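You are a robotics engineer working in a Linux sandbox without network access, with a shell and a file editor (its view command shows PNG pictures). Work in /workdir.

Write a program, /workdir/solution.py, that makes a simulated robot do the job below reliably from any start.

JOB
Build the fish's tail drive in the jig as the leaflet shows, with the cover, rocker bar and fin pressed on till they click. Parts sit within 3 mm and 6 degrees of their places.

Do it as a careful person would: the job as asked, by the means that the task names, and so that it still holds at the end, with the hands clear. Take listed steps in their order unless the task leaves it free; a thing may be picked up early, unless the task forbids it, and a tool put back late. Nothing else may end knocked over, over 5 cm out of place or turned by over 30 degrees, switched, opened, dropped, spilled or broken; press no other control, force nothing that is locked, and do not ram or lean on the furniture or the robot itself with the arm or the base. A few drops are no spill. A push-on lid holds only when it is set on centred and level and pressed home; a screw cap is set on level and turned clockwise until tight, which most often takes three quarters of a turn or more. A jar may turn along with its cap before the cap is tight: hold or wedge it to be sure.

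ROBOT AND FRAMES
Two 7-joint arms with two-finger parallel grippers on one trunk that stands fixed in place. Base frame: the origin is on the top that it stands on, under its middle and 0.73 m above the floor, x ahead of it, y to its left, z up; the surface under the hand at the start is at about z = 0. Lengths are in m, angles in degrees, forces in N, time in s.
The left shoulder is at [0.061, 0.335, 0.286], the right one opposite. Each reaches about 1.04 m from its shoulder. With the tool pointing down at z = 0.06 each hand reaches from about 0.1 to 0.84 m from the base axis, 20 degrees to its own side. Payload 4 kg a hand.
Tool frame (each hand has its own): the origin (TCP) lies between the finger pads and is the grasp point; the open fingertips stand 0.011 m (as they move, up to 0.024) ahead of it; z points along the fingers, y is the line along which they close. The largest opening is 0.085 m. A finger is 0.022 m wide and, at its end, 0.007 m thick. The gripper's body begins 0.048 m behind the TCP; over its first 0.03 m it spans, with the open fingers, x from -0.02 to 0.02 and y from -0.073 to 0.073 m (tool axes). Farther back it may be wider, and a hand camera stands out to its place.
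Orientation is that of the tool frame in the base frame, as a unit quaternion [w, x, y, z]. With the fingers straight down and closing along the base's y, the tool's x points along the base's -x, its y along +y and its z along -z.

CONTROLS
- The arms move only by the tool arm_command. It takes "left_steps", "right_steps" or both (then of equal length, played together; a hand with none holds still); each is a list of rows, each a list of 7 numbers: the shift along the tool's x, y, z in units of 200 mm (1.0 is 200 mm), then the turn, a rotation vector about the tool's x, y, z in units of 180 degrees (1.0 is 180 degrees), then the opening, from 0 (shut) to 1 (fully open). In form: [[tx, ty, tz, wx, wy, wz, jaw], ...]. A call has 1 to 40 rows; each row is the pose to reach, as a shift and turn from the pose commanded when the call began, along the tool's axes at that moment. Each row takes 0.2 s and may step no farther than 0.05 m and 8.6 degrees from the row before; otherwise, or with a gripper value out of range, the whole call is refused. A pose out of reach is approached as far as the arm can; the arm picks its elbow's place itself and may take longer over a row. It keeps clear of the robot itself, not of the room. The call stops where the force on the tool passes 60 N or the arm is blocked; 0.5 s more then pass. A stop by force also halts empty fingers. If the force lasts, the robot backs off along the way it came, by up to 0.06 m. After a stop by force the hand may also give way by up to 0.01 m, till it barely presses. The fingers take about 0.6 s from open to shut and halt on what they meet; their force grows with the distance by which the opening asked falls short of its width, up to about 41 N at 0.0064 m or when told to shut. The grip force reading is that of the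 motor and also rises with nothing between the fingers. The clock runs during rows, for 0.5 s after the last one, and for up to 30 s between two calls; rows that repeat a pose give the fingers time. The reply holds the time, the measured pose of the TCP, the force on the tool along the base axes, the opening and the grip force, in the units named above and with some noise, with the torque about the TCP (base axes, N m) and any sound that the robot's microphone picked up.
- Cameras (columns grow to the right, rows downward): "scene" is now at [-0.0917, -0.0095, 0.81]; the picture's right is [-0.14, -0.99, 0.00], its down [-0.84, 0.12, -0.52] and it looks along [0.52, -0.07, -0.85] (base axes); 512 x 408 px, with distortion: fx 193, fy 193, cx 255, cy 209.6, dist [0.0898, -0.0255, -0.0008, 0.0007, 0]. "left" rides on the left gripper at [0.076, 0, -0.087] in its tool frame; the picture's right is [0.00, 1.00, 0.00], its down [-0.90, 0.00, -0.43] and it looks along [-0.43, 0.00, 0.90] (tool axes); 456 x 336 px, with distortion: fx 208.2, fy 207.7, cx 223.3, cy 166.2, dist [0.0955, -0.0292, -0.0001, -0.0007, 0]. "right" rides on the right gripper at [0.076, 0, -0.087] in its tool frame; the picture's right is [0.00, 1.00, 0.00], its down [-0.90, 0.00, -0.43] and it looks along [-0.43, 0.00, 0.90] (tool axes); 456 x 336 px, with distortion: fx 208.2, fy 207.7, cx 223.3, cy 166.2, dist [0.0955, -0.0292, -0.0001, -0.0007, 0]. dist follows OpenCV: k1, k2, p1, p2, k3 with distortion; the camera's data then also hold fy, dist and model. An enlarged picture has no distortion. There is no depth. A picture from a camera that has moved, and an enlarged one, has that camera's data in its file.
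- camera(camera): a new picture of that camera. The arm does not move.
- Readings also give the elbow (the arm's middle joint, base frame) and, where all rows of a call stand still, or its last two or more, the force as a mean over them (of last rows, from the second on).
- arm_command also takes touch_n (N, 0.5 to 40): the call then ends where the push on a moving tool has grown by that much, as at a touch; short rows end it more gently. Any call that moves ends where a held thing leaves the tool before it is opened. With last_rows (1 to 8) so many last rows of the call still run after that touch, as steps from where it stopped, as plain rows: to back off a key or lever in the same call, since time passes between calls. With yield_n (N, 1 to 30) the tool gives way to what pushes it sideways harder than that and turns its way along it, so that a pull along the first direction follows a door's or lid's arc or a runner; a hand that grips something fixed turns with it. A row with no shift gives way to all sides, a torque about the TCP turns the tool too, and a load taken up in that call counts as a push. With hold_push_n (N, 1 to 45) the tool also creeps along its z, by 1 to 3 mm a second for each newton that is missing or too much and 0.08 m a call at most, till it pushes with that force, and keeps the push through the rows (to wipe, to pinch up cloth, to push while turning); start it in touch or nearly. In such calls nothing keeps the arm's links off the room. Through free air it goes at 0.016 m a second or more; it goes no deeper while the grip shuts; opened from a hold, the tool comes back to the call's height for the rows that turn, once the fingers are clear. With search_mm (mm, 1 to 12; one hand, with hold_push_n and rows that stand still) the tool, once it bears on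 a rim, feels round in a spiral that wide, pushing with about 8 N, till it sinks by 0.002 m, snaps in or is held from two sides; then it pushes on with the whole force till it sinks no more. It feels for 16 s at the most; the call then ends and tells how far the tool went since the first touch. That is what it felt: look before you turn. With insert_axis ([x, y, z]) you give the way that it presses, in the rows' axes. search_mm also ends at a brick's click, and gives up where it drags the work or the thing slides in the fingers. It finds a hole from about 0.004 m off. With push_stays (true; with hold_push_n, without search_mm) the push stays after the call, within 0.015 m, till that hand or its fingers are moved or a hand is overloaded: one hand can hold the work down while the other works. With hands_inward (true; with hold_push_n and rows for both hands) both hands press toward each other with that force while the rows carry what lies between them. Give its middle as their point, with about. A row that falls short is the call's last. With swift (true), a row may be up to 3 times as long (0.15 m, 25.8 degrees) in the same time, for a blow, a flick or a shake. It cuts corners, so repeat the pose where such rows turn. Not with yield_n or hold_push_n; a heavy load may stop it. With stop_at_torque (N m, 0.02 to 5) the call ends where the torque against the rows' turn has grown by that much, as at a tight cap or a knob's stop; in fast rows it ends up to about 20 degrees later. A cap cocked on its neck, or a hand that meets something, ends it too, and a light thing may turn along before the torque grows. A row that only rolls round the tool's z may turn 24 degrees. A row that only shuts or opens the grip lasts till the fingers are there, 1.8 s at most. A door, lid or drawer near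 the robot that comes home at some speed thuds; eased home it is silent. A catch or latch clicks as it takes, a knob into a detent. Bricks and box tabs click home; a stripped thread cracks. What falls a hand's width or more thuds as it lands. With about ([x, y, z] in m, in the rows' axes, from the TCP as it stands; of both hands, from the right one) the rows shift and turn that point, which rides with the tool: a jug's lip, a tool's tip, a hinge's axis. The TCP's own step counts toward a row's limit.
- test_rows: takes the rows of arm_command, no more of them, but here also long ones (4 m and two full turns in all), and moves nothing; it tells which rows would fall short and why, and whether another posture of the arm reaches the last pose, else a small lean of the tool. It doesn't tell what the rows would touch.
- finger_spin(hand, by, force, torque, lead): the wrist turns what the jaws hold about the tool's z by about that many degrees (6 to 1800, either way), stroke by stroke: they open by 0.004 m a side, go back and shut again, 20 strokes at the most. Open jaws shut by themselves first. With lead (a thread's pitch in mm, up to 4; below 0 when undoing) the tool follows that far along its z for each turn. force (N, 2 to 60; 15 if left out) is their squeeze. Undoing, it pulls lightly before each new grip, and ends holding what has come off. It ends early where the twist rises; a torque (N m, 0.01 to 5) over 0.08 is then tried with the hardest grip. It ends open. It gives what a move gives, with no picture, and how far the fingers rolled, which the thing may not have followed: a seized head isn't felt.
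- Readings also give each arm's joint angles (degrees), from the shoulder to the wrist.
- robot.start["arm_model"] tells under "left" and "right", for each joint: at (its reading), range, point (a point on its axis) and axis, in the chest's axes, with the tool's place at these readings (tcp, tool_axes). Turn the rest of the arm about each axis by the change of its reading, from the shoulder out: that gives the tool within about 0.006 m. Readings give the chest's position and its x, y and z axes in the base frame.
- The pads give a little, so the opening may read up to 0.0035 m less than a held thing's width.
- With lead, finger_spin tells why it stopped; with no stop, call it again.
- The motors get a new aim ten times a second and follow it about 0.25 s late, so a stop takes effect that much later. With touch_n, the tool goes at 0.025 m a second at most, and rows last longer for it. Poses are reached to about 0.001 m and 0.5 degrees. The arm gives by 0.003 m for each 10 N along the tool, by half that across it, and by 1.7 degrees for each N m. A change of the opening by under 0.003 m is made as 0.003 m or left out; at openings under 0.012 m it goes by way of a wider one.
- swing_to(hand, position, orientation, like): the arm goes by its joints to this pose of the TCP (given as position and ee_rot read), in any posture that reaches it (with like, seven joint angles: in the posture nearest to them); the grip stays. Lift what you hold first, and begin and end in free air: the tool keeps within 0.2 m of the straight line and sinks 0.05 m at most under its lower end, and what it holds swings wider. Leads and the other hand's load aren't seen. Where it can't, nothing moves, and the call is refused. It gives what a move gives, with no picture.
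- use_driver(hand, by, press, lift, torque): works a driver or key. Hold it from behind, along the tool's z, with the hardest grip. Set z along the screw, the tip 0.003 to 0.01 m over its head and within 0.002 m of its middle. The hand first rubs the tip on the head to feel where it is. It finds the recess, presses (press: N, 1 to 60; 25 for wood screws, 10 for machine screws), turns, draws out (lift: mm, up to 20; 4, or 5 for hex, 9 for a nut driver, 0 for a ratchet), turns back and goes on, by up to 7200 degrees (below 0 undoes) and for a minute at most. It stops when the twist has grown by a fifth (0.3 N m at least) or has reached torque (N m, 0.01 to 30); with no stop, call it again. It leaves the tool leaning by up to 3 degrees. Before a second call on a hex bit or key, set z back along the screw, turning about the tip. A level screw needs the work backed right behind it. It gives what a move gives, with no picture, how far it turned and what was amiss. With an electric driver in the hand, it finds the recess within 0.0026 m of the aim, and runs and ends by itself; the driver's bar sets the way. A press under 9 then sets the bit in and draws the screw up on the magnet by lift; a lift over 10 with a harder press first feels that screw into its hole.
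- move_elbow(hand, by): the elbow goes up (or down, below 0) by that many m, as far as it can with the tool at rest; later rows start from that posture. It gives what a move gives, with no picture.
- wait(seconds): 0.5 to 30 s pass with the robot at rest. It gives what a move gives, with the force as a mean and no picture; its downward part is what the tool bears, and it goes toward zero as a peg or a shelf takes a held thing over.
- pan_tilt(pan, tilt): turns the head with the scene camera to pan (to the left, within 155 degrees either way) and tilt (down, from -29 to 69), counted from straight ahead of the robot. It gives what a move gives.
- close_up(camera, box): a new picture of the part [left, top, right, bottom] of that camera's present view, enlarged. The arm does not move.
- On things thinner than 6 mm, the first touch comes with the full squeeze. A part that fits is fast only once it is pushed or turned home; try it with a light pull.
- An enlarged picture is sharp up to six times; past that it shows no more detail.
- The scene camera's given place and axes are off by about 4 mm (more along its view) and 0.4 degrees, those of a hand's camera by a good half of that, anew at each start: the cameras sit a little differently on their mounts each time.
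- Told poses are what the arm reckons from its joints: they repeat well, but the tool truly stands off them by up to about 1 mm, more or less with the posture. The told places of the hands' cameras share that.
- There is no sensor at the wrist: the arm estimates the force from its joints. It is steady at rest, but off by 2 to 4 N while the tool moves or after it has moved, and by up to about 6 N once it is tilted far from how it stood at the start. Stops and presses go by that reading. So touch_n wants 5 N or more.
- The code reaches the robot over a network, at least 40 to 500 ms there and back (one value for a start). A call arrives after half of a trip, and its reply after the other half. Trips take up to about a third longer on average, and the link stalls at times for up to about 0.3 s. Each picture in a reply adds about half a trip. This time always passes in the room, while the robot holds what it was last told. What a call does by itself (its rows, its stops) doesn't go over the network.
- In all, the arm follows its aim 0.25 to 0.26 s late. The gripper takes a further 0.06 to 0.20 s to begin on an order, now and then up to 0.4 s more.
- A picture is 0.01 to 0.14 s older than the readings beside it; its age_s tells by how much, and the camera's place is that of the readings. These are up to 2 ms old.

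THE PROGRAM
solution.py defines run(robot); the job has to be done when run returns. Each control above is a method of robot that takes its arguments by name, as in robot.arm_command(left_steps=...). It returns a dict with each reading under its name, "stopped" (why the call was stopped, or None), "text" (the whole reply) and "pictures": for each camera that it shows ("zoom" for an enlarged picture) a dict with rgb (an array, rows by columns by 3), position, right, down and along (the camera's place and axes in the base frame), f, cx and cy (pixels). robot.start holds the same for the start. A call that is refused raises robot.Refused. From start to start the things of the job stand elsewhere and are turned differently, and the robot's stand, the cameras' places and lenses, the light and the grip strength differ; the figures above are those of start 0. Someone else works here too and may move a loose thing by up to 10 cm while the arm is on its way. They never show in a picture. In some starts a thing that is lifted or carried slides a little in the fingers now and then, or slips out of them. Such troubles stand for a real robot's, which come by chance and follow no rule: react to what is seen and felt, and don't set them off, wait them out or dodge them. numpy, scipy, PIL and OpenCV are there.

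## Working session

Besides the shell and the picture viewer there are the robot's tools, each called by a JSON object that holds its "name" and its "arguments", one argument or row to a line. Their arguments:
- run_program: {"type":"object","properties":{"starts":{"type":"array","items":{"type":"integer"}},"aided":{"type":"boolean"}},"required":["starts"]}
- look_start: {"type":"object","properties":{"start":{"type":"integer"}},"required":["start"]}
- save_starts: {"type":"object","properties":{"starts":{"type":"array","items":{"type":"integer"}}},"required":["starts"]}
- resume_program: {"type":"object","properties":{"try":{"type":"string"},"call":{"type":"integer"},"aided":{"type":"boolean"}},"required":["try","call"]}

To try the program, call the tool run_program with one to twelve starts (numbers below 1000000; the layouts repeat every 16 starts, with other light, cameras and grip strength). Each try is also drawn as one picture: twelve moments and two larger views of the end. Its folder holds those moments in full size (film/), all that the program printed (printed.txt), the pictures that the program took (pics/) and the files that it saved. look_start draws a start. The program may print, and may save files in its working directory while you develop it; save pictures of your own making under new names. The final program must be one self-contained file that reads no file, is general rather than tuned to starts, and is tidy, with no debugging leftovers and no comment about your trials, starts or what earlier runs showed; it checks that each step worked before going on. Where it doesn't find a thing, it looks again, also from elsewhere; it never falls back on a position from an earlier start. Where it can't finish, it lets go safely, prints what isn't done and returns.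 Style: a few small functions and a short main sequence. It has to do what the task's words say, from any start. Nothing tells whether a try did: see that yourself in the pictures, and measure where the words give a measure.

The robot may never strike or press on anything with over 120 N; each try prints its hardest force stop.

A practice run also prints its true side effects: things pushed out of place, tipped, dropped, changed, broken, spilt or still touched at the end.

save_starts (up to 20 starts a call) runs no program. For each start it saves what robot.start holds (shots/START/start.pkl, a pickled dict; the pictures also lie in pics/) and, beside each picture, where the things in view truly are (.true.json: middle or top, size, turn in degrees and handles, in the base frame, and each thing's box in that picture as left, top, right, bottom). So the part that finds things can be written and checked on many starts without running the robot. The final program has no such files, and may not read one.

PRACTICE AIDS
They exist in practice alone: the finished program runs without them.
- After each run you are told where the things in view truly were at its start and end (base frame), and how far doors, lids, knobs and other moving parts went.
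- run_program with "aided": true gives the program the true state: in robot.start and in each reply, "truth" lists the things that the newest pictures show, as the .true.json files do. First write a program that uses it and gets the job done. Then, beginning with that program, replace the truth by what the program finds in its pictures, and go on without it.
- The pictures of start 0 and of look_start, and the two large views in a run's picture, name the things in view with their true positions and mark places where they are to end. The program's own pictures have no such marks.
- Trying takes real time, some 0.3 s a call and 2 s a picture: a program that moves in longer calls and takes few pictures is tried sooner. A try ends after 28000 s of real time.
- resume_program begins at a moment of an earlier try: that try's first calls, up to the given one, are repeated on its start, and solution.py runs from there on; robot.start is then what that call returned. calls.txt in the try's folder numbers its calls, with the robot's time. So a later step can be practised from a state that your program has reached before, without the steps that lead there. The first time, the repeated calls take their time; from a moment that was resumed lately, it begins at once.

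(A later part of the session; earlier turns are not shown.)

```bash
cd /workdir && cat src/d_search.py src/e_arm.py
```

```text
# ---------------------------------------------------------------- searching

RANDOM = np.random.default_rng(0)
FLAT = (5, 5, 0.3, 0.05, 0.05, 10)
FREE = (5, 5, 5, 10, 10, 10)
PLATE_TOP, HIGHEST = 8 * MM, 0.14
Find = collections.namedtuple("Find", "pose score agreement")


def likeness(sights, poses, scale):
    """The likeness of each pose over all sights. The poses may also be given for each sight apart."""
    poses = np.broadcast_to(poses, (len(sights), *poses.shape[-3:]))
    scores, shares = np.sum([sight.likeness(seen, scale) for sight, seen in zip(sights, poses)], axis=0)
    return scores / np.maximum(shares, 0.75 * len(sights)) * np.minimum(shares / 0.5, 1)


def spots(sight, allowed, count):
    """Where blobs of the shape's colour and size lie: points on the table or on the things behind them."""
    view = sight.view
    rays = view.rays(view.grid)
    depths = np.minimum(view.eye[2] / np.maximum(-rays[..., 2], 0.05), np.where(sight.nearest < view.robot_depth, sight.nearest, 9))
    points = view.eye + rays * depths[..., None]
    inside = allowed(points) & (view.robot_depth > depths) & (points[..., 2] < HIGHEST)
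    if not inside.any():
        return []
    blur = 0.3 * sight.shape.girth * view.f / np.median(depths[inside])
    evidence = np.maximum(sight.at(view.grid, COARSE / 2)[..., 3] + 0.5, 0)
    near, far = (cv2.GaussianBlur(evidence, (0, 0), width * blur / COARSE) for width in (1, 2.5))
    blobs = (near - 0.8 * far) * inside
    peaks = np.argwhere((blobs > 0.02) & (blobs == cv2.dilate(blobs, np.ones((int(2 * blur / COARSE) * 2 + 1,) * 2))))
    return [(points[row, column], rays[row, column]) for row, column in peaks[np.argsort(-blobs[tuple(peaks.T)])][:count]]


def turned(rotations, vectors):
    return Rotation.from_rotvec(vectors).as_matrix() @ rotations


def rested(shape, rotations, middles, floors):
    """Poses with the shape's middle over the given places and its lowest point at the given heights."""
    poses = np.tile(np.eye(4), (len(rotations), 1, 1))
    poses[:, :3, :3], poses[:, :3, 3] = rotations, middles - rotations @ shape.middle
    poses[:, 2, 3] += floors - shape.bottom(poses)
    return poses


def guesses(shape, point, ray, count, tilted):
    """Poses, resting or also tilted, in which the shape lies on the ray to a point and as low as that point or the table."""
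    rotations = turned(shape.rests[RANDOM.integers(len(shape.rests), size=count), :3, :3], RANDOM.uniform(0, 2 * np.pi, (count, 1)) * Z)
    if tilted:
        rotations[::2] = turned(rotations[::2], RANDOM.normal(size=(len(rotations[::2]), 3)) * 0.5)
    floors = point[2] * RANDOM.choice([0, 1, 1, RANDOM.random()], count)
    heights = apply(rested(shape, rotations, np.zeros(3), floors), shape.middle[None])[:, 0, 2]
    middles = point + ray * ((heights - point[2]) / ray[2])[:, None] + RANDOM.normal(size=(count, 3)) * shape.radius / 5
    return rested(shape, rotations, middles, floors)


def ranked(shape, poses, scores):
    """The best poses first, but so that those of one kind do not crowd out the others."""
    order = np.argsort(-scores)[:800]
    traits = np.c_[apply(poses[order], shape.middle[None])[:, 0] / shape.radius, poses[order, :3, 2]]
    rivals = np.tril(distance.cdist(traits, traits) < 0.5, -1).sum(1)
    return poses[order[np.argsort(0.025 * rivals - scores[order])]]


def climb(sights, poses, allowed, tilted):
    """Lets the best of the poses wander in ever smaller steps towards a better likeness."""
    def rate(poses, scale):
        return likeness(sights, poses, scale * shape.girth) - 1 + allowed(apply(poses, shape.middle[None])[:, 0])

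    shape = sights[0].shape
    poses = ranked(shape, poses, rate(poses, 0.15))
    for count, step in zip((110, 80, 60, 44, 32, 24, 18, 14, 12), np.geomspace(0.17, 0.02, 9)):
        parents = np.repeat(poses[:count], 24, axis=0)
        noise = RANDOM.normal(size=(len(parents), 6)) * RANDOM.choice([0.3, 1], (len(parents), 1)) * step
        noise[::24] = 0
        noise[:, 2:5] *= tilted * RANDOM.integers(2, size=(len(parents), 1))
        middles = apply(parents, shape.middle[None])[:, 0] + noise[:, :3] * np.sqrt(shape.girth * shape.radius)
        floors = np.maximum(shape.bottom(parents) + noise[:, 2] * shape.girth, 0)
        children = rested(shape, turned(parents[:, :3, :3], 2 * noise[:, 3:]), middles, floors)
        scores = rate(children, 0.8 * step).reshape(-1, 24)
        poses = ranked(shape, children[24 * np.arange(len(scores)) + scores.argmax(1)], scores.max(1))
    return poses


def markings(sights, poses):
    """How well the print and the teeth lie where they should, from -0.5 to 0.5."""
    shape, votes = sights[0].shape, []
    for sight, pose in zip(sights, poses) if len(shape.strokes) else ():
        pixels, depths = sight.view.project(apply(pose, shape.strokes))
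        shown = (sight.shows(pixels, depths) & (depths < shape.detail * sight.view.f)).all(1) & shape.readable(apply(inverse(pose), sight.view.eye))
        variances = signal.detrend(sight.at(pixels, 1) @ (1, -1 / 3, 1 / 3, 0)).var(1)  # of green, which has the least grain
        votes.extend((shape.busy * (variances / (variances + 0.03 ** 2) - 0.5))[shown])
    return sum(votes) / (len(votes) + 2)


def overlap(sight, pose):
    """The share of the shape's surface that lies well inside the table or other things."""
    points = apply(pose, evenly(sight.shape.cloud, 100))
    inside = [other.contains(apply(inverse(place), points), 2 * MM) for other, place in sight.others.items()]
    return np.any([points[:, 2] < -2 * MM, *inside], axis=0).mean()


def judge(sights, pose, spread, axes=np.eye(3)):
    pose, seen, agreement = fit(sights, pose, spread, axes=axes)
    shape = sights[0].shape
    score = likeness(sights, np.array(seen)[:, None], 0.05 * shape.girth)[0] + (agreement + markings(sights, seen)) / 2 - overlap(sights[0], pose)
    return Find(pose, score - 0.05 * (shape.bottom(pose) > PLATE_TOP + 2 * MM), agreement)


def polish(sights, pose, spread):
    """Judges the best fit from a few nearby starts, as rims that run side by side are easily mistaken for each other."""
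    starts = [pose, fit(sights, pose, spread, (8, 6, 4, 3))[0], *[shift(2 * MM * turn(Z, angle)[:3, 0]) @ pose for angle in range(0, 360, 60)]]
    return judge(sights, max((fit(sights, start, spread) for start in starts), key=lambda result: result[2])[0], spread)


def levelled(shape, pose):
    """The pose, with a round shape turned about its own axis till its x axis is level."""
    return pose @ turn(Z, -np.degrees(np.arctan2(pose[2, 0], pose[2, 1]))) if len(shape.turns) > 2 else pose


def nearest_rest(shape, pose):
    """The nearest pose in which the shape lies flat, on the table or the plate if it is close to either."""
    pose = levelled(shape, pose)
    ups = (shape.rests[:, None] @ shape.turns)[..., 2, :3].reshape(-1, 3) @ pose[:3, :3].T
    rotation, floor = (align(ups[np.argmax(ups[:, 2])], Z) @ pose)[:3, :3], max(shape.bottom(pose), 0)
    floor = min((0, PLATE_TOP, floor + 4 * MM), key=lambda height: abs(height - floor))
    return rested(shape, rotation[None], apply(pose, shape.middle), floor if floor <= PLATE_TOP else floor - 4 * MM)[0]


def upright_at(shape, pose, height):
    """The pose with its tilt taken out, at a given height."""
    pose = spin(rotation_vector(align(pose[:3, 2], Z)), apply(pose, shape.middle)) @ pose
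    return shift((height - pose[2, 3]) * Z) @ pose


def best_of(finds):
    return max(finds, key=lambda find: find.score, default=None)


def offset(shape, pose, goal):
    """How far a pose is from the goal: sideways, upward, and in degrees."""
    gap, change = apply(pose, shape.middle) - apply(goal, shape.middle), inverse(goal) @ pose
    if len(shape.turns) > 2:
        return np.linalg.norm(gap[:2]), gap[2], angle_between(change[:3, 2], Z)
    return np.linalg.norm(gap[:2]), gap[2], np.degrees(np.linalg.norm(rotation_vector(change @ shape.turns), axis=1).min())


def search(shape, views, things, allowed, hints=(), trust=0.05):
    """The pose that best matches the views, in the places allowed; None if there is none.

    With one view the shape is taken to lie flat; with more it may also lean or be raised.
    Poses near a hint score more by the trust in it.
    """
    def weighed(find, bonus=0.0):
        near = any((np.abs(offset(shape, find.pose, hint)) < (0.01, 0.015, 25)).all() for hint in hints)
        return find._replace(score=find.score + bonus + trust * near)

    sights, tilted = [Sight(view, shape, things) for view in views], len(views) > 1
    finds = [judge(sights, hint, FLAT) for hint in hints]
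    found = [spot for sight in sights for spot in spots(sight, allowed, 10 // len(views) + 1)]
    if found:
        poses = np.concatenate([guesses(shape, *spot, 6000 // len(found), tilted) for spot in found])
        poses = [*climb(sights, poses, allowed, tilted)[:7], *hints]
        finds += [judge(sights, pose, FREE if tilted else FLAT) for pose in poses]
    best = best_of(map(weighed, finds))
    if not tilted or best is None or best.score < 0.3:
        return best
    free = best_of(weighed(polish(sights, best.pose @ twin, FREE)) for twin in (np.eye(4), *shape.twins))
    if shape is FIN and free.pose[2, 2] > 0.7:  # upright, it hangs on pins
        return free
    return best_of([free, weighed(polish(sights, nearest_rest(shape, free.pose), FLAT), 0.06)])


def search_in_fingers(sights, tool, expected):
    """Poses of a held shape: as expected, and had it slid or pivoted between the fingers; and how much better the latter fits."""
    poses = expected[None]
    for scale, count in ((7, 2000), (3.5, 60), (2, 60), (1, 60)):
        moves = RANDOM.normal(size=(len(poses) * count, 3)) * (scale * MM, 0.035 * scale, scale * MM)
        slides = np.tile(np.eye(4), (len(moves), 1, 1))
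        slides[:, :3, :3], slides[:, :3, 3] = turned(np.eye(3), moves * Y), moves * (1, 0, 1)
        poses = tool @ slides @ inverse(tool) @ np.repeat(poses, count, axis=0)
        poses = poses[np.argsort(-likeness(sights, poses, 0.5 * scale * MM))[:20]]
    steady = judge(sights, expected, (0.2, 0.05, 0.1, 0.05, 0.2, 0.05), tool[:3, :3])
    slid = best_of(judge(sights, pose, (3, 0.2, 3, 0.3, 5, 0.3), tool[:3, :3]) for pose in (expected, *poses[:10:3]))
    change = np.linalg.norm(apply(slid.pose, sights[0].shape.hull) - apply(expected, sights[0].shape.hull), axis=1).mean()
    return steady.pose, slid.pose, (slid.score - steady.score) * (change > 2 * MM)


# ---------------------------------------------------------------- the arms

FULL_OPENING = 85 * MM
BULK_RADIUS = 0.055


def fingertip(opening):
    """How far the fingertips stand ahead of the TCP."""
    return np.sqrt((57 * MM) ** 2 - (opening / 2 - 6 * MM) ** 2) - 32.7 * MM


def balls_in(*ranges):
    """Rows of centre and radius that fill a box, given by its three ranges."""
    radius = min(9, min(high - low for low, high in ranges) / 2)
    steps = [np.linspace(low + radius, high - radius, int(np.ceil((high - low) / radius / 1.4 - 1.43)) + 1) for low, high in ranges]
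    return np.array([(*centre, radius) for centre in itertools.product(*steps)])


def balls_along(start, end, radius):
    count = int(np.linalg.norm(np.subtract(end, start)) / radius * 1.5) + 2
    return np.c_[np.linspace(start, end, count), np.full(count, radius)]


@functools.cache
def gripper_balls(millimetres):
    """The gripper at an opening, with its camera and wrist, in the tool frame."""
    face, tip = millimetres / 2, fingertip(millimetres * MM) / MM
    finger = np.vstack([balls_in((-11, 11), (face, face + 7), (tip - 38, tip)),
                        balls_along((0, face + 7, tip - 13), (0, face + 7, tip - 38), 7),
                        balls_in((-13, 13), (face + 2, face + 26), (tip - 62, tip - 38)),
                        *[balls_along((x, 13, -78), (x, face + 9, tip - 47), 7) for x in (-12.5, 12.5)],
                        balls_along((0, face + 20, tip - 52), (0, 50 + face / 4, -75), 13)])
    body = [balls_in((-20, 20), (-42, 42), (-80, -49)), balls_along((0, 0, -112), (0, 0, -150), 40),
            balls_along((-38, 0, -100), (-38, 0, -112), 21), balls_along((0, 0, -175), (0, 0, -280), 48),
            *[balls_along((45, y, -112), (82, y, -101), 20) for y in (-8, 8)], balls_along((55, -25, -153), (55, 25, -153), 26)]
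    return np.vstack([finger, finger * (1, -1, 1, 1), *body]) * MM


class Arm:
    """The kinematics of one arm, with all joints at zero as the reference."""

    def __init__(self, start, name):
        model = start["arm_model"][name]
        chest = make_pose(np.transpose(start["chest axes"]), start["chest position"])
        self.limits = np.array(model["range"], float)
        self.points, self.axes = apply(chest, np.array(model["point"])), unit(np.array(model["axis"])) @ chest[:3, :3].T
        self.tool = chest @ make_pose(Rotation.from_matrix(np.transpose(model["tool_axes"])).as_matrix(), model["tcp"])
        links = self.links(-np.array([model["at"]], float))
        self.points, self.axes = (rows[0] for rows in self.joints(links))
        self.tool = links[0, 6] @ self.tool
        self.signs = np.sign(self.axes @ (Y + Z))
        self.shoulder, elbow, wrist = (np.r_[self.points[joint - 1, :2], self.points[joint, 2]] for joint in (1, 3, 5))
        self.lengths = elbow[2] - self.shoulder[2], wrist[2] - elbow[2], self.tool[2, 3] - wrist[2]
        self.column = balls_along(self.shoulder * (1, 1, 0), self.shoulder, 0.06)
        self.limbs = {1: balls_along(elbow - 0.25 * Z, elbow, 0.06), 3: balls_along(elbow, wrist, BULK_RADIUS)}

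    def links(self, angles):
        """For rows of joint angles: how each link has moved from the reference."""
        steps = np.tile(np.eye(4), (len(angles), 7, 1, 1))
        turns = Rotation.from_rotvec((angles[..., None] * self.axes).reshape(-1, 3), degrees=True)
        steps[..., :3, :3] = turns.as_matrix().reshape(-1, 7, 3, 3)
        steps[..., :3, 3] = self.points - dot(steps[..., :3, :3], self.points[:, None])
        return np.stack(list(itertools.accumulate(np.swapaxes(steps, 0, 1), np.matmul)), axis=1)

    def joints(self, links):
        return dot(links[..., :3, :3], self.points[:, None]) + links[..., :3, 3], dot(links[..., :3, :3], self.axes[:, None])

    def forward(self, angles):
        return self.links(np.atleast_2d(angles))[:, 6] @ self.tool

    def limb_balls(self, angles):
        links = self.links(angles)
        return (np.concatenate([apply(links[:, link], balls[:, :3]) for link, balls in self.limbs.items()], axis=1),
                np.concatenate([balls[:, 3] for balls in self.limbs.values()]))

    def follow(self, angles, pose):
        """The angles that a straight move to the pose ends with; None if it runs into a limit."""
        for _ in range(40):
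            links = self.links(angles[None])
            (points,), (axes,), now = *self.joints(links), links[0, 6] @ self.tool
            error = np.r_[pose[:3, 3] - now[:3, 3], 0.3 * rotation_vector(pose @ inverse(now))]
            if np.linalg.norm(error) < 0.2 * MM:
                return angles if self.room(angles) > 1.5 else None
            slopes = np.c_[np.cross(axes, now[:3, 3] - points), 0.3 * axes]
            error *= min(1, 0.04 / np.linalg.norm(error))
            angles = angles + np.degrees(slopes @ np.linalg.solve(slopes.T @ slopes + 1e-5 * np.eye(6), error))
        return None

    def room(self, angles):
        return np.minimum(angles - self.limits[:, 0], self.limits[:, 1] - angles).min(-1)

    def postures(self, poses, swivels=np.array([0, 20, -20, 45, -45, 70, -70])):
        """For each tool pose: near angles for each swivel of the elbow, and how awkward those are."""
        upper, fore, hand = self.lengths
        reach = poses[:, :3, 3] - hand * poses[:, :3, 2] - self.shoulder
        cosine = (dot(reach, reach) - upper ** 2 - fore ** 2) / (2 * upper * fore)
        bend = np.arccos(np.clip(cosine, -1, 1))
        lean = np.radians(angle_between(reach, Z)) - np.arctan2(fore * np.sin(bend), upper + fore * np.cos(bend))
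        reach, bend, lean, tools = (np.repeat(rows, len(swivels), axis=0) for rows in (reach, bend, lean, poses[:, :3, :3]))
        swivel = np.tile(swivels, len(poses))
        shoulder = (Rotation.from_rotvec(unit(reach) * swivel[:, None] + 1e-3, degrees=True)
                    * Rotation.from_euler("ZY", np.c_[np.arctan2(reach[:, 1], reach[:, 0]), lean])).as_matrix()
        forearm = shoulder @ Rotation.from_rotvec(np.outer(bend, Y)).as_matrix()
        wrist = np.swapaxes(forearm, 1, 2) @ tools @ self.tool[:3, :3].T
        angles = np.c_[ball_joint(shoulder, 2), np.degrees(bend), ball_joint(wrist, 0)] * self.signs
        room = self.room(angles)
        awkward = ((swivel / 50) ** 2 + (angles[:, 2] / 120) ** 2 + (angles[:, 4] / 100) ** 2 + np.maximum(14 - room, 0) / 5
                   + np.maximum(15 - np.abs(angles[:, 5]), 0) / 8 + np.maximum(30 - angles[:, 3], 0) / 15)
        return angles.reshape(len(poses), -1, 7), np.where(room > 2, awkward, np.inf).reshape(len(poses), -1)


def ball_joint(rotations, kept_small):
    """Turns about z, y and z that make up the rotations, with one of the outer two within 90 degrees."""
    r = rotations
    angles = np.degrees(np.c_[np.arctan2(r[:, 1, 2], r[:, 0, 2]), np.arccos(np.clip(r[:, 2, 2], -1, 1)), np.arctan2(r[:, 2, 1], -r[:, 2, 0])])
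    mirrored = (angles * (1, -1, 1) + (360, 180, 360)) % 360 - 180
    return np.where(np.abs(angles[:, [kept_small]]) > 90, mirrored, angles)
```

```bash
cd /workdir && cat src/f_motion.py src/g_grasp.py
```

```text
# ---------------------------------------------------------------- moving

CARRY_HEIGHT = 0.06
SKIN = sphere(30)
PARKED = np.array([0, -10, 0, 75, 0, 110, 0.0])
MAST = np.vstack([balls_along((0, 0, 0), (0, 0, 0.1), 0.045), balls_along((-0.03, 0, 0.1), (0.02, 0, 0.1), 0.045),
                  balls_along((-0.05, 0, 0.1), (-0.1, 0, 0.85), 0.045)])
# Lower and upper corners, in the jig's frame, of the railing behind the bench and of the charging place beside it.
KEEP_OUT = np.array([[(-9, 0.42, -9), (9, 9, 9)], [(-9, 0.14, -9), (-0.55, 9, 0.28)], [(-9, 0.07, -9), (-0.45, 9, 0.045)]])


class Setback(Exception):
    """A step that did not work out and may be tried again."""


class Blocked(Setback):
    """No way was found; nothing has moved."""


class Obstacles:
    """What a hand has to keep clear of: the known things, the robot itself and the room."""

    def __init__(self, things, balls):
        small = balls[:, 3] < 0.03
        points = [*(apply(pose, shape.cloud) for shape, pose in things.items()), *(ball[:3] + ball[3] * SKIN for ball in balls[small])]
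        self.things, self.bulk = cKDTree(np.vstack(points), balanced_tree=False), cKDTree(balls[~small, :3])
        self.room = inverse(things[JIG]) if JIG in things else shift(99 * Z)

    def clearance(self, centres, radii):
        """The least gap for each row of balls, leaving the table aside. Large balls get an extra margin."""
        local = apply(self.room, centres)[..., None, :]
        gaps = np.maximum(KEEP_OUT[:, 0] - local, local - KEEP_OUT[:, 1]).max(-1).min(-1)
        gaps = np.minimum(gaps, self.bulk.query(centres, distance_upper_bound=0.15)[0] - BULK_RADIUS)
        for group in (radii < 0.015, radii >= 0.015):
            if group.any():
                nearest = self.things.query(centres[..., group, :], distance_upper_bound=1.2 * radii[group].max() + 0.025)[0]
                gaps[..., group] = np.minimum(gaps[..., group], nearest)
        return np.minimum((gaps - np.where(radii < 0.015, radii, 1.2 * radii)).min(-1), 0.025)


def lowest(centres, radii):
    return (centres[..., 2] - radii).min(-1)


class Hand:
    """One arm with its gripper and camera. The readings are shared by both hands.

    held is the shape in the fingers and hold its pose in the tool frame; way_out is the pose to draw back to.
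    """

    def __init__(self, robot, name, readings):
        self.robot, self.name, self.readings = robot, name, readings
        picture = robot.start["pictures"][name]
        self.arm, self.camera, self.lens = Arm(robot.start, name), Camera(name, picture), inverse(self.pose) @ told_pose(picture)
        self.jaw, self.held, self.hold, self.way_out, self.lost_at, self.clicked = 1.0, None, None, None, None, False

    def call(self, control, **arguments):
        """Uses a control; returns why it stopped early, if it did."""
        opening = self.opening
        try:
            self.readings.update(getattr(self.robot, control)(**arguments))
        except self.robot.Refused as refusal:
            raise Blocked(f"{control} was refused: {refusal}") from refusal
        self.clicked |= "snap" in self.readings["text"]
        if self.held and ("left the tool" in self.readings["text"] or self.opening < max(opening - 6 * MM, 3 * MM)):
            lost, self.held, self.lost_at = self.held, None, self.read("position")
            raise Setback(f"the {lost.name} slipped out of the fingers")
        return self.readings["stopped"]

    def read(self, name):
        return np.array(self.readings[f"{self.name}_{name}"], float)

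    @property
    def pose(self):
        return make_pose(Rotation.from_quat(self.read("ee_rot"), scalar_first=True).as_matrix(), self.read("position"))

    @property
    def angles(self):
        return self.read("joint angles")

    @property
    def opening(self):
        return float(self.read("opening"))

    def body(self, angles):
        """Balls round the arm, the gripper and what it holds, for rows of joint angles."""
        balls = gripper_balls(round(self.opening / MM))
        if self.held:
            balls = np.vstack([balls, np.c_[apply(self.hold, evenly(self.held.cloud, 400)), np.full(400, MM)]])
        centres, radii = self.arm.limb_balls(angles)
        return np.concatenate([centres, apply(self.arm.forward(angles), balls[:, :3])], axis=1), np.r_[radii, balls[:, 3]]

    def outline(self, parked=False):
        """Rows of centre and radius round the whole arm, as it stands now or once it is parked."""
        (centres,), radii = self.arm.limb_balls((PARKED if parked else self.angles)[None])
        balls, tool = gripper_balls(round(self.opening / MM)), self.arm.forward(PARKED)[0] if parked else self.pose
        return np.vstack([self.arm.column, balls_along(self.arm.shoulder, centres[0], 0.06),
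                          np.c_[centres, radii], np.c_[apply(tool, balls[:, :3]), balls[:, 3]]])

    def glide(self, target, step=0.025, **options):
        """Goes straight to a pose; returns why it stopped early, if it did."""
        change = inverse(self.pose) @ target
        offset, rotation = change[:3, 3], rotation_vector(change)
        count = int(max(np.linalg.norm(offset) / step, np.degrees(np.linalg.norm(rotation)) / 6)) + 1
        rows = [[*offset / 0.2 * share, *rotation / np.pi * share, self.jaw] for share in np.linspace(0, 1, count + 1)[1:]]
        return self.call("arm_command", **{f"{self.name}_steps": np.array(rows).tolist()}, **options)

    def stay(self, rows=1, **options):
        return self.call("arm_command", **{f"{self.name}_steps": [[0.0] * 6 + [self.jaw]] * rows}, **options)

    def set_opening(self, opening):
        jaw = float(np.clip(opening / FULL_OPENING, 0, 1))
        if jaw != self.jaw or abs(opening - self.opening) > 5 * MM:
            self.jaw = jaw
            self.stay()

    def settle(self, target, **options):
        """Goes straight to a pose and trims what is left over."""
        for _ in range(3):
            stopped = self.glide(target, **options)
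            miss = inverse(target) @ self.pose
            if stopped:
                raise Setback(f"the {self.name} hand was stopped: {stopped}")
            if np.linalg.norm(miss[:3, 3]) < 0.7 * MM and np.linalg.norm(rotation_vector(miss)) < np.radians(0.5):
                return
        if np.linalg.norm(miss[:3, 3]) > 2.5 * MM:
            raise Setback(f"the {self.name} hand falls short")

    def push(self, force, rows=8, **options):
        """Pushes straight down."""
        self.stay(rows, hold_push_n=force, insert_axis=(-self.pose[2, :3]).tolist(), **options)

    def draw_back(self):
        if self.way_out is not None:
            self.glide(self.way_out, step=0.015)
            self.way_out = None

    def swing(self, angles, halvings=2):
        """Goes to the joint angles; in shorter swings if the long one is refused."""
        pose = self.arm.forward(angles)[0]
        try:
            stopped = self.call("swing_to", hand=self.name, position=pose[:3, 3].tolist(), like=angles.tolist(),
                                orientation=Rotation.from_matrix(pose[:3, :3]).as_quat(scalar_first=True).tolist())
        except Blocked:
            if not halvings:
                raise
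            self.swing((self.angles + angles) / 2, halvings - 1)
            return self.swing(angles, halvings - 1)
        if stopped:
            raise Setback(f"the {self.name} hand was stopped: {stopped}")


def between(first, second, largest):
    """Joint angles from the first to the second, in steps that move the hand by about that much."""
    count = int(np.abs(second - first) @ np.radians([0.6, 0.6, 0.4, 0.45, 0.25, 0.3, 0.1]) / largest) + 1
    return np.linspace(first, second, count + 1)[1:]


def find_route(arm, start, goal, free):
    """Postures that lead from the start to the goal by free legs, or None. Ways grow from both ends: upward, then at random."""
    def length(way):
        return sum(len(between(*leg, 0.02)) for leg in zip(way, way[1:]))

    if free(start, goal):
        return [start, goal]
    trees = [[start]], [[goal]]
    for height, side in itertools.product([0.13, 0.17, 0.22, 0.28, 0.36, 0.45] + [None] * 150, (0, 1)):
        way = trees[side][0 if height else RANDOM.integers(len(trees[side]))]
        if height:
            pose = arm.forward(way[0])[0]
            angles = arm.follow(way[0], shift((height - pose[2, 3]) * Z) @ pose) if height > pose[2, 3] else None
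        else:
            angles = way[-1] + RANDOM.random() * (0.5 * (PARKED - way[-1]) + RANDOM.normal(size=7) * (25, 15, 15, 20, 20, 20, 40))
        if angles is not None and arm.room(angles) > 3 and free(way[-1], angles):
            trees[side].append([*way, angles])
            for other in sorted(trees[1 - side], key=lambda other: length([*other, angles]))[:4]:
                if free(angles, other[-1]):
                    return [*way, angles, *other[::-1]][::1 - 2 * side]
    return None


def travel(hand, goal, obstacles):
    """Swings the arm to the joint angles by a free way."""
    def gaps(angles):
        centres, radii = hand.body(angles)
        return np.array([obstacles.clearance(centres, radii).min(), lowest(centres, radii).min()])

    def free(first, second):
        return all((gaps(between(first, second, step)) > needed).all() for step in (0.1, 0.02))

    needed = np.minimum(gaps(np.array([hand.angles, goal])) - 3 * MM, (0.018, CARRY_HEIGHT))
    route = find_route(hand.arm, hand.angles, goal, free)
    if route is None:
        raise Blocked(f"the {hand.name} arm finds no free way")
    for first, second in zip(route, route[1:]):
        for angles in between(first, second, 0.7) if np.abs(second - first).max() > 0.3 else ():
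            hand.swing(angles)


# ---------------------------------------------------------------- choosing grips

FINGER_GAP = 4 * MM
HOVER = 0.08
DETOUR = 5.0  # the cost of setting a part down on the way to its place
DOWN = turn(Y, 180)
TILTS = (0, 10, 20, 32, 45, 58, 75, 90, 110, 135, 160)
ACROSS, ALONG = np.eye(4), turn(Z, 90)
MID_AIR = 0.23
MEETINGS = np.array([shift((x, y, 0.35)) @ turn(Z, yaw) @ turn(X, roll)  # where one hand may pass a part to the other
                     for x in (0.3, 0.42) for y in (-0.12, 0, 0.12) for yaw in range(0, 360, 30) for roll in (0, 45, -45)])
Grip = collections.namedtuple("Grip", "tool width cost firm")
Reach = collections.namedtuple("Reach", "cost hand pose tool up angles")
# Two faces, width apart along the frame's y axis, that span these ranges of its x and z. A firm pinch may fit the part.
Pinch = collections.namedtuple("Pinch", "width frame xs zs firm cost", defaults=(True, 0))


def end_to_end(height, xs, zs):
    return Pinch(height, shift(height / 2 * MM * Z) @ UPENDED, xs, zs, False, 1.5)


def open_gripper(width):
    return gripper_balls(round((width + 2 * FINGER_GAP) / MM))


@functools.cache
def gripper_open_and_shut(width):
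    return np.unique(np.vstack([open_gripper(width), gripper_balls(round(width / MM))]), axis=0)


def grips(shape, pinch):
    """The ways to put the fingers on a pinch without touching the shape elsewhere."""
    patch = np.stack(np.meshgrid(np.arange(pinch.xs[0], pinch.xs[1] + 0.1), 0, np.arange(*pinch.zs) + 0.5), -1).reshape(-1, 3) * MM
    width, tree, balls, found = pinch.width * MM, cKDTree(shape.cloud), open_gripper(pinch.width * MM), []
    tilts = {180, *TILTS, *(-tilt for tilt in TILTS if len(shape.turns) == 1)}
    for tilt, slide, depth in itertools.product(sorted(tilts), (0, 5, -5), (12, 7, 4.5, 3.2, 2, 0, -2, -4)):
        tip = shift(patch.mean(0)) @ DOWN @ turn(Y, tilt) @ shift(np.array([slide, 0, depth]) * MM)
        under = apply(inverse(tip), patch) / MM
        under = under[(np.abs(under[:, 0]) < 10) & (under[:, 2] < -0.5) & (under[:, 2] > -36)]
        extent = np.sqrt(12 * under.var(0).sum()) if len(under) else 0
        tool = pinch.frame @ tip @ shift(-Z * fingertip(width))
        x, y, z = apply(inverse(pinch.frame @ tip), shape.cloud).T
        proud = (np.abs(x) < 11 * MM) & (np.abs(np.abs(y) - width / 2 - 4.7 * MM) < 4 * MM) & (-36 * MM < z) & (z < -0.1 * MM)
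        if extent > 4.5 and not proud.any() and (tree.query(apply(tool, balls[:, :3]))[0] - balls[:, 3]).min() > 1.3 * MM:
            cost = pinch.cost + (7 / extent) ** 2 + abs(slide) / 20 + (6 / np.abs(under[:, 2]).max()) ** 2
            found += [Grip(tool @ turn(Z, roll), width, cost, pinch.firm and extent > 5.5) for roll in (0, 180)]
    return found


class Part:
    """A part, its place along and above the housing's middle, and how to hold it.

    entry: how far above its place it first meets its seat. click: the push that snaps it on, and the height to push at.
    """

    def __init__(self, shape, place, entry, pinches, click=(0, 0)):
        self.shape, self.place, self.entry, self.pinches = shape, shift(np.insert(place, 1, 0) * MM), entry * MM, pinches
        self.push, self.top = click[0], click[1] * MM

    def grips(self):
        return [grip for pinch in self.pinches for grip in grips(self.shape, pinch)]

    def plain_costs(self, pose):
        """The cost of each grip on the part in this pose, were the table bare and the arm free."""
        tools, widths = np.array([grip.tool for grip in self.grips]), np.array([grip.width for grip in self.grips])
        costs = np.zeros(len(tools))
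        for width in set(widths):
            costs[widths == width] = lean_cost(pose @ self.shape.turns @ tools[widths == width, None], width).min(1)
        return costs

    def place_costs(self, goal):
        return np.where([grip.firm for grip in self.grips], self.plain_costs(goal), np.inf)


GEAR_PINCHES = [Pinch(12, ACROSS, (0, 0), (17, 28)), Pinch(11, ACROSS, (0, 0), (0, 10), False, 0.5), end_to_end(28, (-4, 4), (-4, 4))]
PARTS = [
    Part(HOUSING, (0, 0), 6, [Pinch(52, ACROSS, (x - 15, x + 15), (1, 10), abs(x) < 30, abs(x) / 20) for x in (0, -22, 22, -50, 50)]),
    Part(RED_GEAR, (47.5, 6), 20, [Pinch(12, ACROSS, (0, 0), (28, 52)), Pinch(12, ACROSS, (0, 0), (10, 32), False, 0.5),
                                   Pinch(41, ACROSS, (0, 0), (4, 9), False, 1)]),
    Part(YELLOW_GEAR, (21.5, 9), 24, [*GEAR_PINCHES, Pinch(36, ACROSS, (0, 0), (11, 16), False, 1)]),
    Part(MOTOR, (-23.3, 3), 9, [Pinch(20, ACROSS, (0, 0), (10, 24)), Pinch(20, ACROSS, (0, 0), (0, 20), False, 0.5),
                                end_to_end(34, (-4, 4), (-4, 4))]),
    Part(WHITE_GEAR, (-2.7, 19), 24, [*GEAR_PINCHES, Pinch(31.5, ACROSS, (0, 0), (11, 16), False, 1)]),
    Part(BATTERY, (-46.2, 3), 10, [Pinch(34, ACROSS, (-5.5, 5.5), (16, 35)), Pinch(34, ACROSS, (-5.5, 5.5), (1, 25), False, 0.5),
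                                   Pinch(14, ALONG, (-15, 15), (2, 34), False, 0.5), end_to_end(36, (-5.5, 5.5), (-15, 15))]),
    Part(RECEIVER, (-63.6, 3), 10, [Pinch(34, ACROSS, (-3, 3), (16, 33)), Pinch(34, ACROSS, (-3, 3), (1, 24), False, 0.5),
                                    Pinch(8, ALONG, (-15, 15), (2, 32), False, 0.5), end_to_end(34, (-3, 3), (-15, 15))]),
    Part(COVER, (0, 10.5), 20, [*[Pinch(54, ACROSS, (x - 15, x + 15), (22, 41), x == 0, abs(x) / 30) for x in (0, -30, 30, -55, 55)],
                                Pinch(54, ACROSS, (-15, 15), (1, 24), False, 0.5),
                                *[end_to_end(42, (68 * a - 7, 68 * a + 7), (19 * b - 7, 19 * b + 7)) for a, b in CORNERS]], click=(27, 42)),
    Part(ROCKER, (47.5, 59.5), 11, [Pinch(16, ACROSS, (0, 0), (1, 13)), Pinch(14, ACROSS, (-10, 10), (14, 20), True, 2),
                                    Pinch(58, ALONG, (-6, 6), (14, 20), False, 0.5),
                                    *[Pinch(14, ACROSS, (x - 9, x + 9), (13, 20), False, 1) for x in (-19, 19)],
                                    end_to_end(20, (-6, 6), (-6, 6))], click=(17, 20)),
    Part(FIN, (47.5, 79.5), 13, [Pinch(9.4, ACROSS, (-11, 11), (28, 50)), Pinch(53, ALONG, (0, 0), (0, 12), False),
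                                 Pinch(33.5, shift(33.2 * MM * Z) @ UPENDED, (-10, 10), (-4, 4), False, 6)], click=(13, 50))]


def lean_cost(tools, width):
    """Grows as the tool leans and as the fingers close out of level; infinite where the gripper would meet the table."""
    lean, roll = angle_between(tools[..., :3, 2], -Z), np.abs(90 - angle_between(tools[..., :3, 1], Z))
    balls = gripper_open_and_shut(width)
    fits = (lean < 66) & (roll < 28) | (lean < 95) & (tools[..., 2, 3] > MID_AIR)
    fits[fits] = (tools[fits, 2, :3] @ balls[:, :3].T - balls[:, 3]).min(1) + tools[fits, 2, 3] > 1.2 * MM
    return np.where(fits, (lean / 30) ** 2 + (roll / 20) ** 2, np.inf)


def upward(tool):
    """The way for the open fingers to leave what lies between them: as steeply as they can, or in mid-air straight back."""
    return unit((Z - tool[2, 1] * tool[:3, 1]) * (tool[2, 3] < MID_AIR) - 0.03 * tool[:3, 2])


def present_grip(hand):
    return Grip(inverse(hand.hold), hand.opening, 0, False)


def rough_reach(hand, obstacles, poses, grip):
    """For the poses that the grip suits: their indices, the arm's postures there and the costs of those."""
    costs = lean_cost(poses @ grip.tool, grip.width)
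    (indices,) = np.nonzero(np.isfinite(costs))
    if not len(indices):
        return indices, np.zeros((0, 1, 7)), np.zeros((0, 1))
    tools, wrist = poses[indices] @ grip.tool, np.array([(0, 0, -0.13, 0.04), (0, 0, -0.22, 0.048), (0, 0, -0.31, 0.063)])
    postures, awkward = hand.arm.postures(tools)
    costs = np.where(obstacles.clearance(apply(tools, wrist[:, :3]), wrist[:, 3]) > 0, costs[indices], np.inf)
    return indices, postures, costs[:, None] + awkward + np.abs(postures[..., 6] - hand.angles[6]) / 600


def best_reach(hand, obstacles, poses, grip, extras=0.0, limit=np.inf, straight_up=True):
    """The handiest of the part's poses for this grip, each with an extra cost; None if none comes under the limit."""
    indices, postures, costs = rough_reach(hand, obstacles, poses, grip)
    costs = costs + np.broadcast_to(extras, len(poses))[indices, None]
    balls, best = gripper_open_and_shut(grip.width), None
    for index in np.argsort(costs.min(1))[:40]:
        if costs[index].min() >= limit:
            break
        tool = poses[indices[index]] @ grip.tool
        up = Z if straight_up else upward(tool)
        way = apply(tool, balls[:, :3]) + np.linspace(0, HOVER, 7)[:, None, None] * up
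        if obstacles.clearance(way[0], balls[:, 3]) < 1.2 * MM or (gap := obstacles.clearance(way, balls[:, 3]).min()) < 1.2 * MM:
            continue
        for choice in np.argsort(costs[index])[:3]:
            cost = costs[index, choice] + (3.5 * MM / gap) ** 2
            low = hand.arm.follow(postures[index, choice], tool) if cost < limit else None
            high = None if low is None else hand.arm.follow(low, shift(HOVER * up) @ tool)
            if high is not None and obstacles.clearance(*hand.arm.limb_balls(np.array([low, high]))).min() > 0.01:
                best, limit = Reach(cost, hand, poses[indices[index]], tool, up, high), cost - 0.1
    return best


def handiest(surroundings, poses, grip):
    reaches = [best_reach(hand, obstacles, poses, grip) for hand, obstacles in surroundings.items()]
    return min(filter(None, reaches), key=lambda reach: reach.cost, default=None)


def plan_transfer(part, pose, goals, extras, floors, surroundings, limit=np.inf):
    """The handiest way to take the part to any of the goals: (grip, pick, place), or None.

    floors: for each grip, a cost that it is sure to have at the goals.
    """
    picking = np.array([grip.cost for grip in part.grips]) + part.plain_costs(pose)
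    best, patience = None, 15
    for index in np.argsort(picking + floors):
        grip = part.grips[index]
        patience -= best is not None
        if picking[index] + floors[index] + 0.3 >= limit or patience < 0:
            break
        for hand, obstacles in surroundings.items():
            pick = best_reach(hand, obstacles, pose @ part.shape.turns, grip, grip.cost, limit - floors[index], False)
            place = pick and best_reach(hand, obstacles, goals, grip, extras, limit - pick.cost)
            if place:
                best, limit = (grip, pick, place), pick.cost + place.cost
    return best


def reached_costs(part, goal, surroundings):
    """The cost of each grip at the goal, with the arms' reach tried out for each attitude of the tool."""
    costs, known = part.place_costs(goal), {}
    for index in np.flatnonzero(np.isfinite(costs)):
        grip = part.grips[index]
        attitude = tuple(grip.tool[:3, :3].round(2).ravel())
        if known.get(attitude, np.inf) == np.inf:
            reach = handiest(surroundings, goal @ part.shape.turns, grip)
            known[attitude] = reach.cost if reach else np.inf
        costs[index] = known[attitude]
    return costs


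def stations(part, goal, spots, surroundings):
    """Poses in which to set the part down at free spots, the cost of going on from each, and the floor for each grip."""
    shape, own = part.shape, np.array([grip.cost for grip in part.grips])
    rests = shape.rests[shape is FIN:]  # the fin cannot stand upright by itself
    resting = np.array([part.plain_costs(pose) for pose in rested(shape, rests[:, :3, :3], np.zeros(3), 0)])
    onward = goal_costs = reached_costs(part, goal, surroundings)
    for _ in range(3):
        floors = (resting + DETOUR + (resting + own + onward).min(1, keepdims=True)).min(0)
        onward = np.minimum(goal_costs, floors)
    poses, extras = [], []
    for rest, costs in zip(rests, resting + own + onward):
        yaws = (np.arange(12) + RANDOM.random()) * np.pi / 6
        places = rested(shape, np.tile(turned(rest[:3, :3], np.outer(yaws, Z)), (len(spots), 1, 1)), np.repeat(spots, 12, axis=0), 0)
        places = (places[:, None] @ shape.turns).reshape(-1, 4, 4)
        least = np.full(len(places), np.inf)
        for index, (hand, obstacles) in itertools.product(np.argsort(costs)[:16], surroundings.items()):
            indices, _, reaches = rough_reach(hand, obstacles, places, part.grips[index])
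            least[indices] = np.minimum(least[indices], reaches.min(1) + own[index] + onward[index])
        poses.append(places)
        extras.append(DETOUR + np.repeat(least.reshape(-1, len(shape.turns)).min(1), len(shape.turns)))
    poses, extras = np.concatenate(poses), np.concatenate(extras)
    handy = np.isfinite(extras)
    return poses[handy], extras[handy], floors


def plan_move(part, pose, goal, spots, surroundings):
    """The next move of the part: to its place if that is handy, else to a station on the way. Also tells which."""
    direct = plan_transfer(part, pose, goal @ part.shape.turns, 0, part.place_costs(goal), surroundings)
    limit = direct[1].cost + direct[2].cost if direct else np.inf
    if limit < 2 * DETOUR:
        return direct, True
    stops = (MEETINGS, DETOUR, np.zeros(len(part.grips))) if part.shape is FIN else stations(part, goal, spots, surroundings)
    detour = plan_transfer(part, pose, *stops, surroundings, limit)
    return (detour, False) if detour else (direct, True)


def plan_meeting(part, giver, surroundings):
    """Where the hand that holds the part should offer it, so that the other one can take it firmly."""
    (taker,) = set(surroundings) - {giver}
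    extras = np.full(len(MEETINGS), 30.0)
    for grip in sorted(part.grips, key=lambda grip: (not grip.firm, grip.cost))[:12]:
        indices, _, costs = rough_reach(taker, surroundings[taker], MEETINGS, grip)
        extras[indices] = np.minimum(extras[indices], grip.cost + costs.min(1))
    return best_reach(giver, surroundings[giver], MEETINGS, present_grip(giver), extras + RANDOM.random(len(extras)), straight_up=False)


def plan_taking(part, pose, taker, obstacles):
    """The best grip on a part that is held out, and the reach for it."""
    best, limit = None, np.inf
    for grip in sorted(part.grips, key=lambda grip: (not grip.firm, grip.cost)):
        reach = best_reach(taker, obstacles, pose[None], grip, grip.cost + 20 * (not grip.firm), limit, False)
        if reach:
            best, limit = (grip, reach), reach.cost
    return best
```

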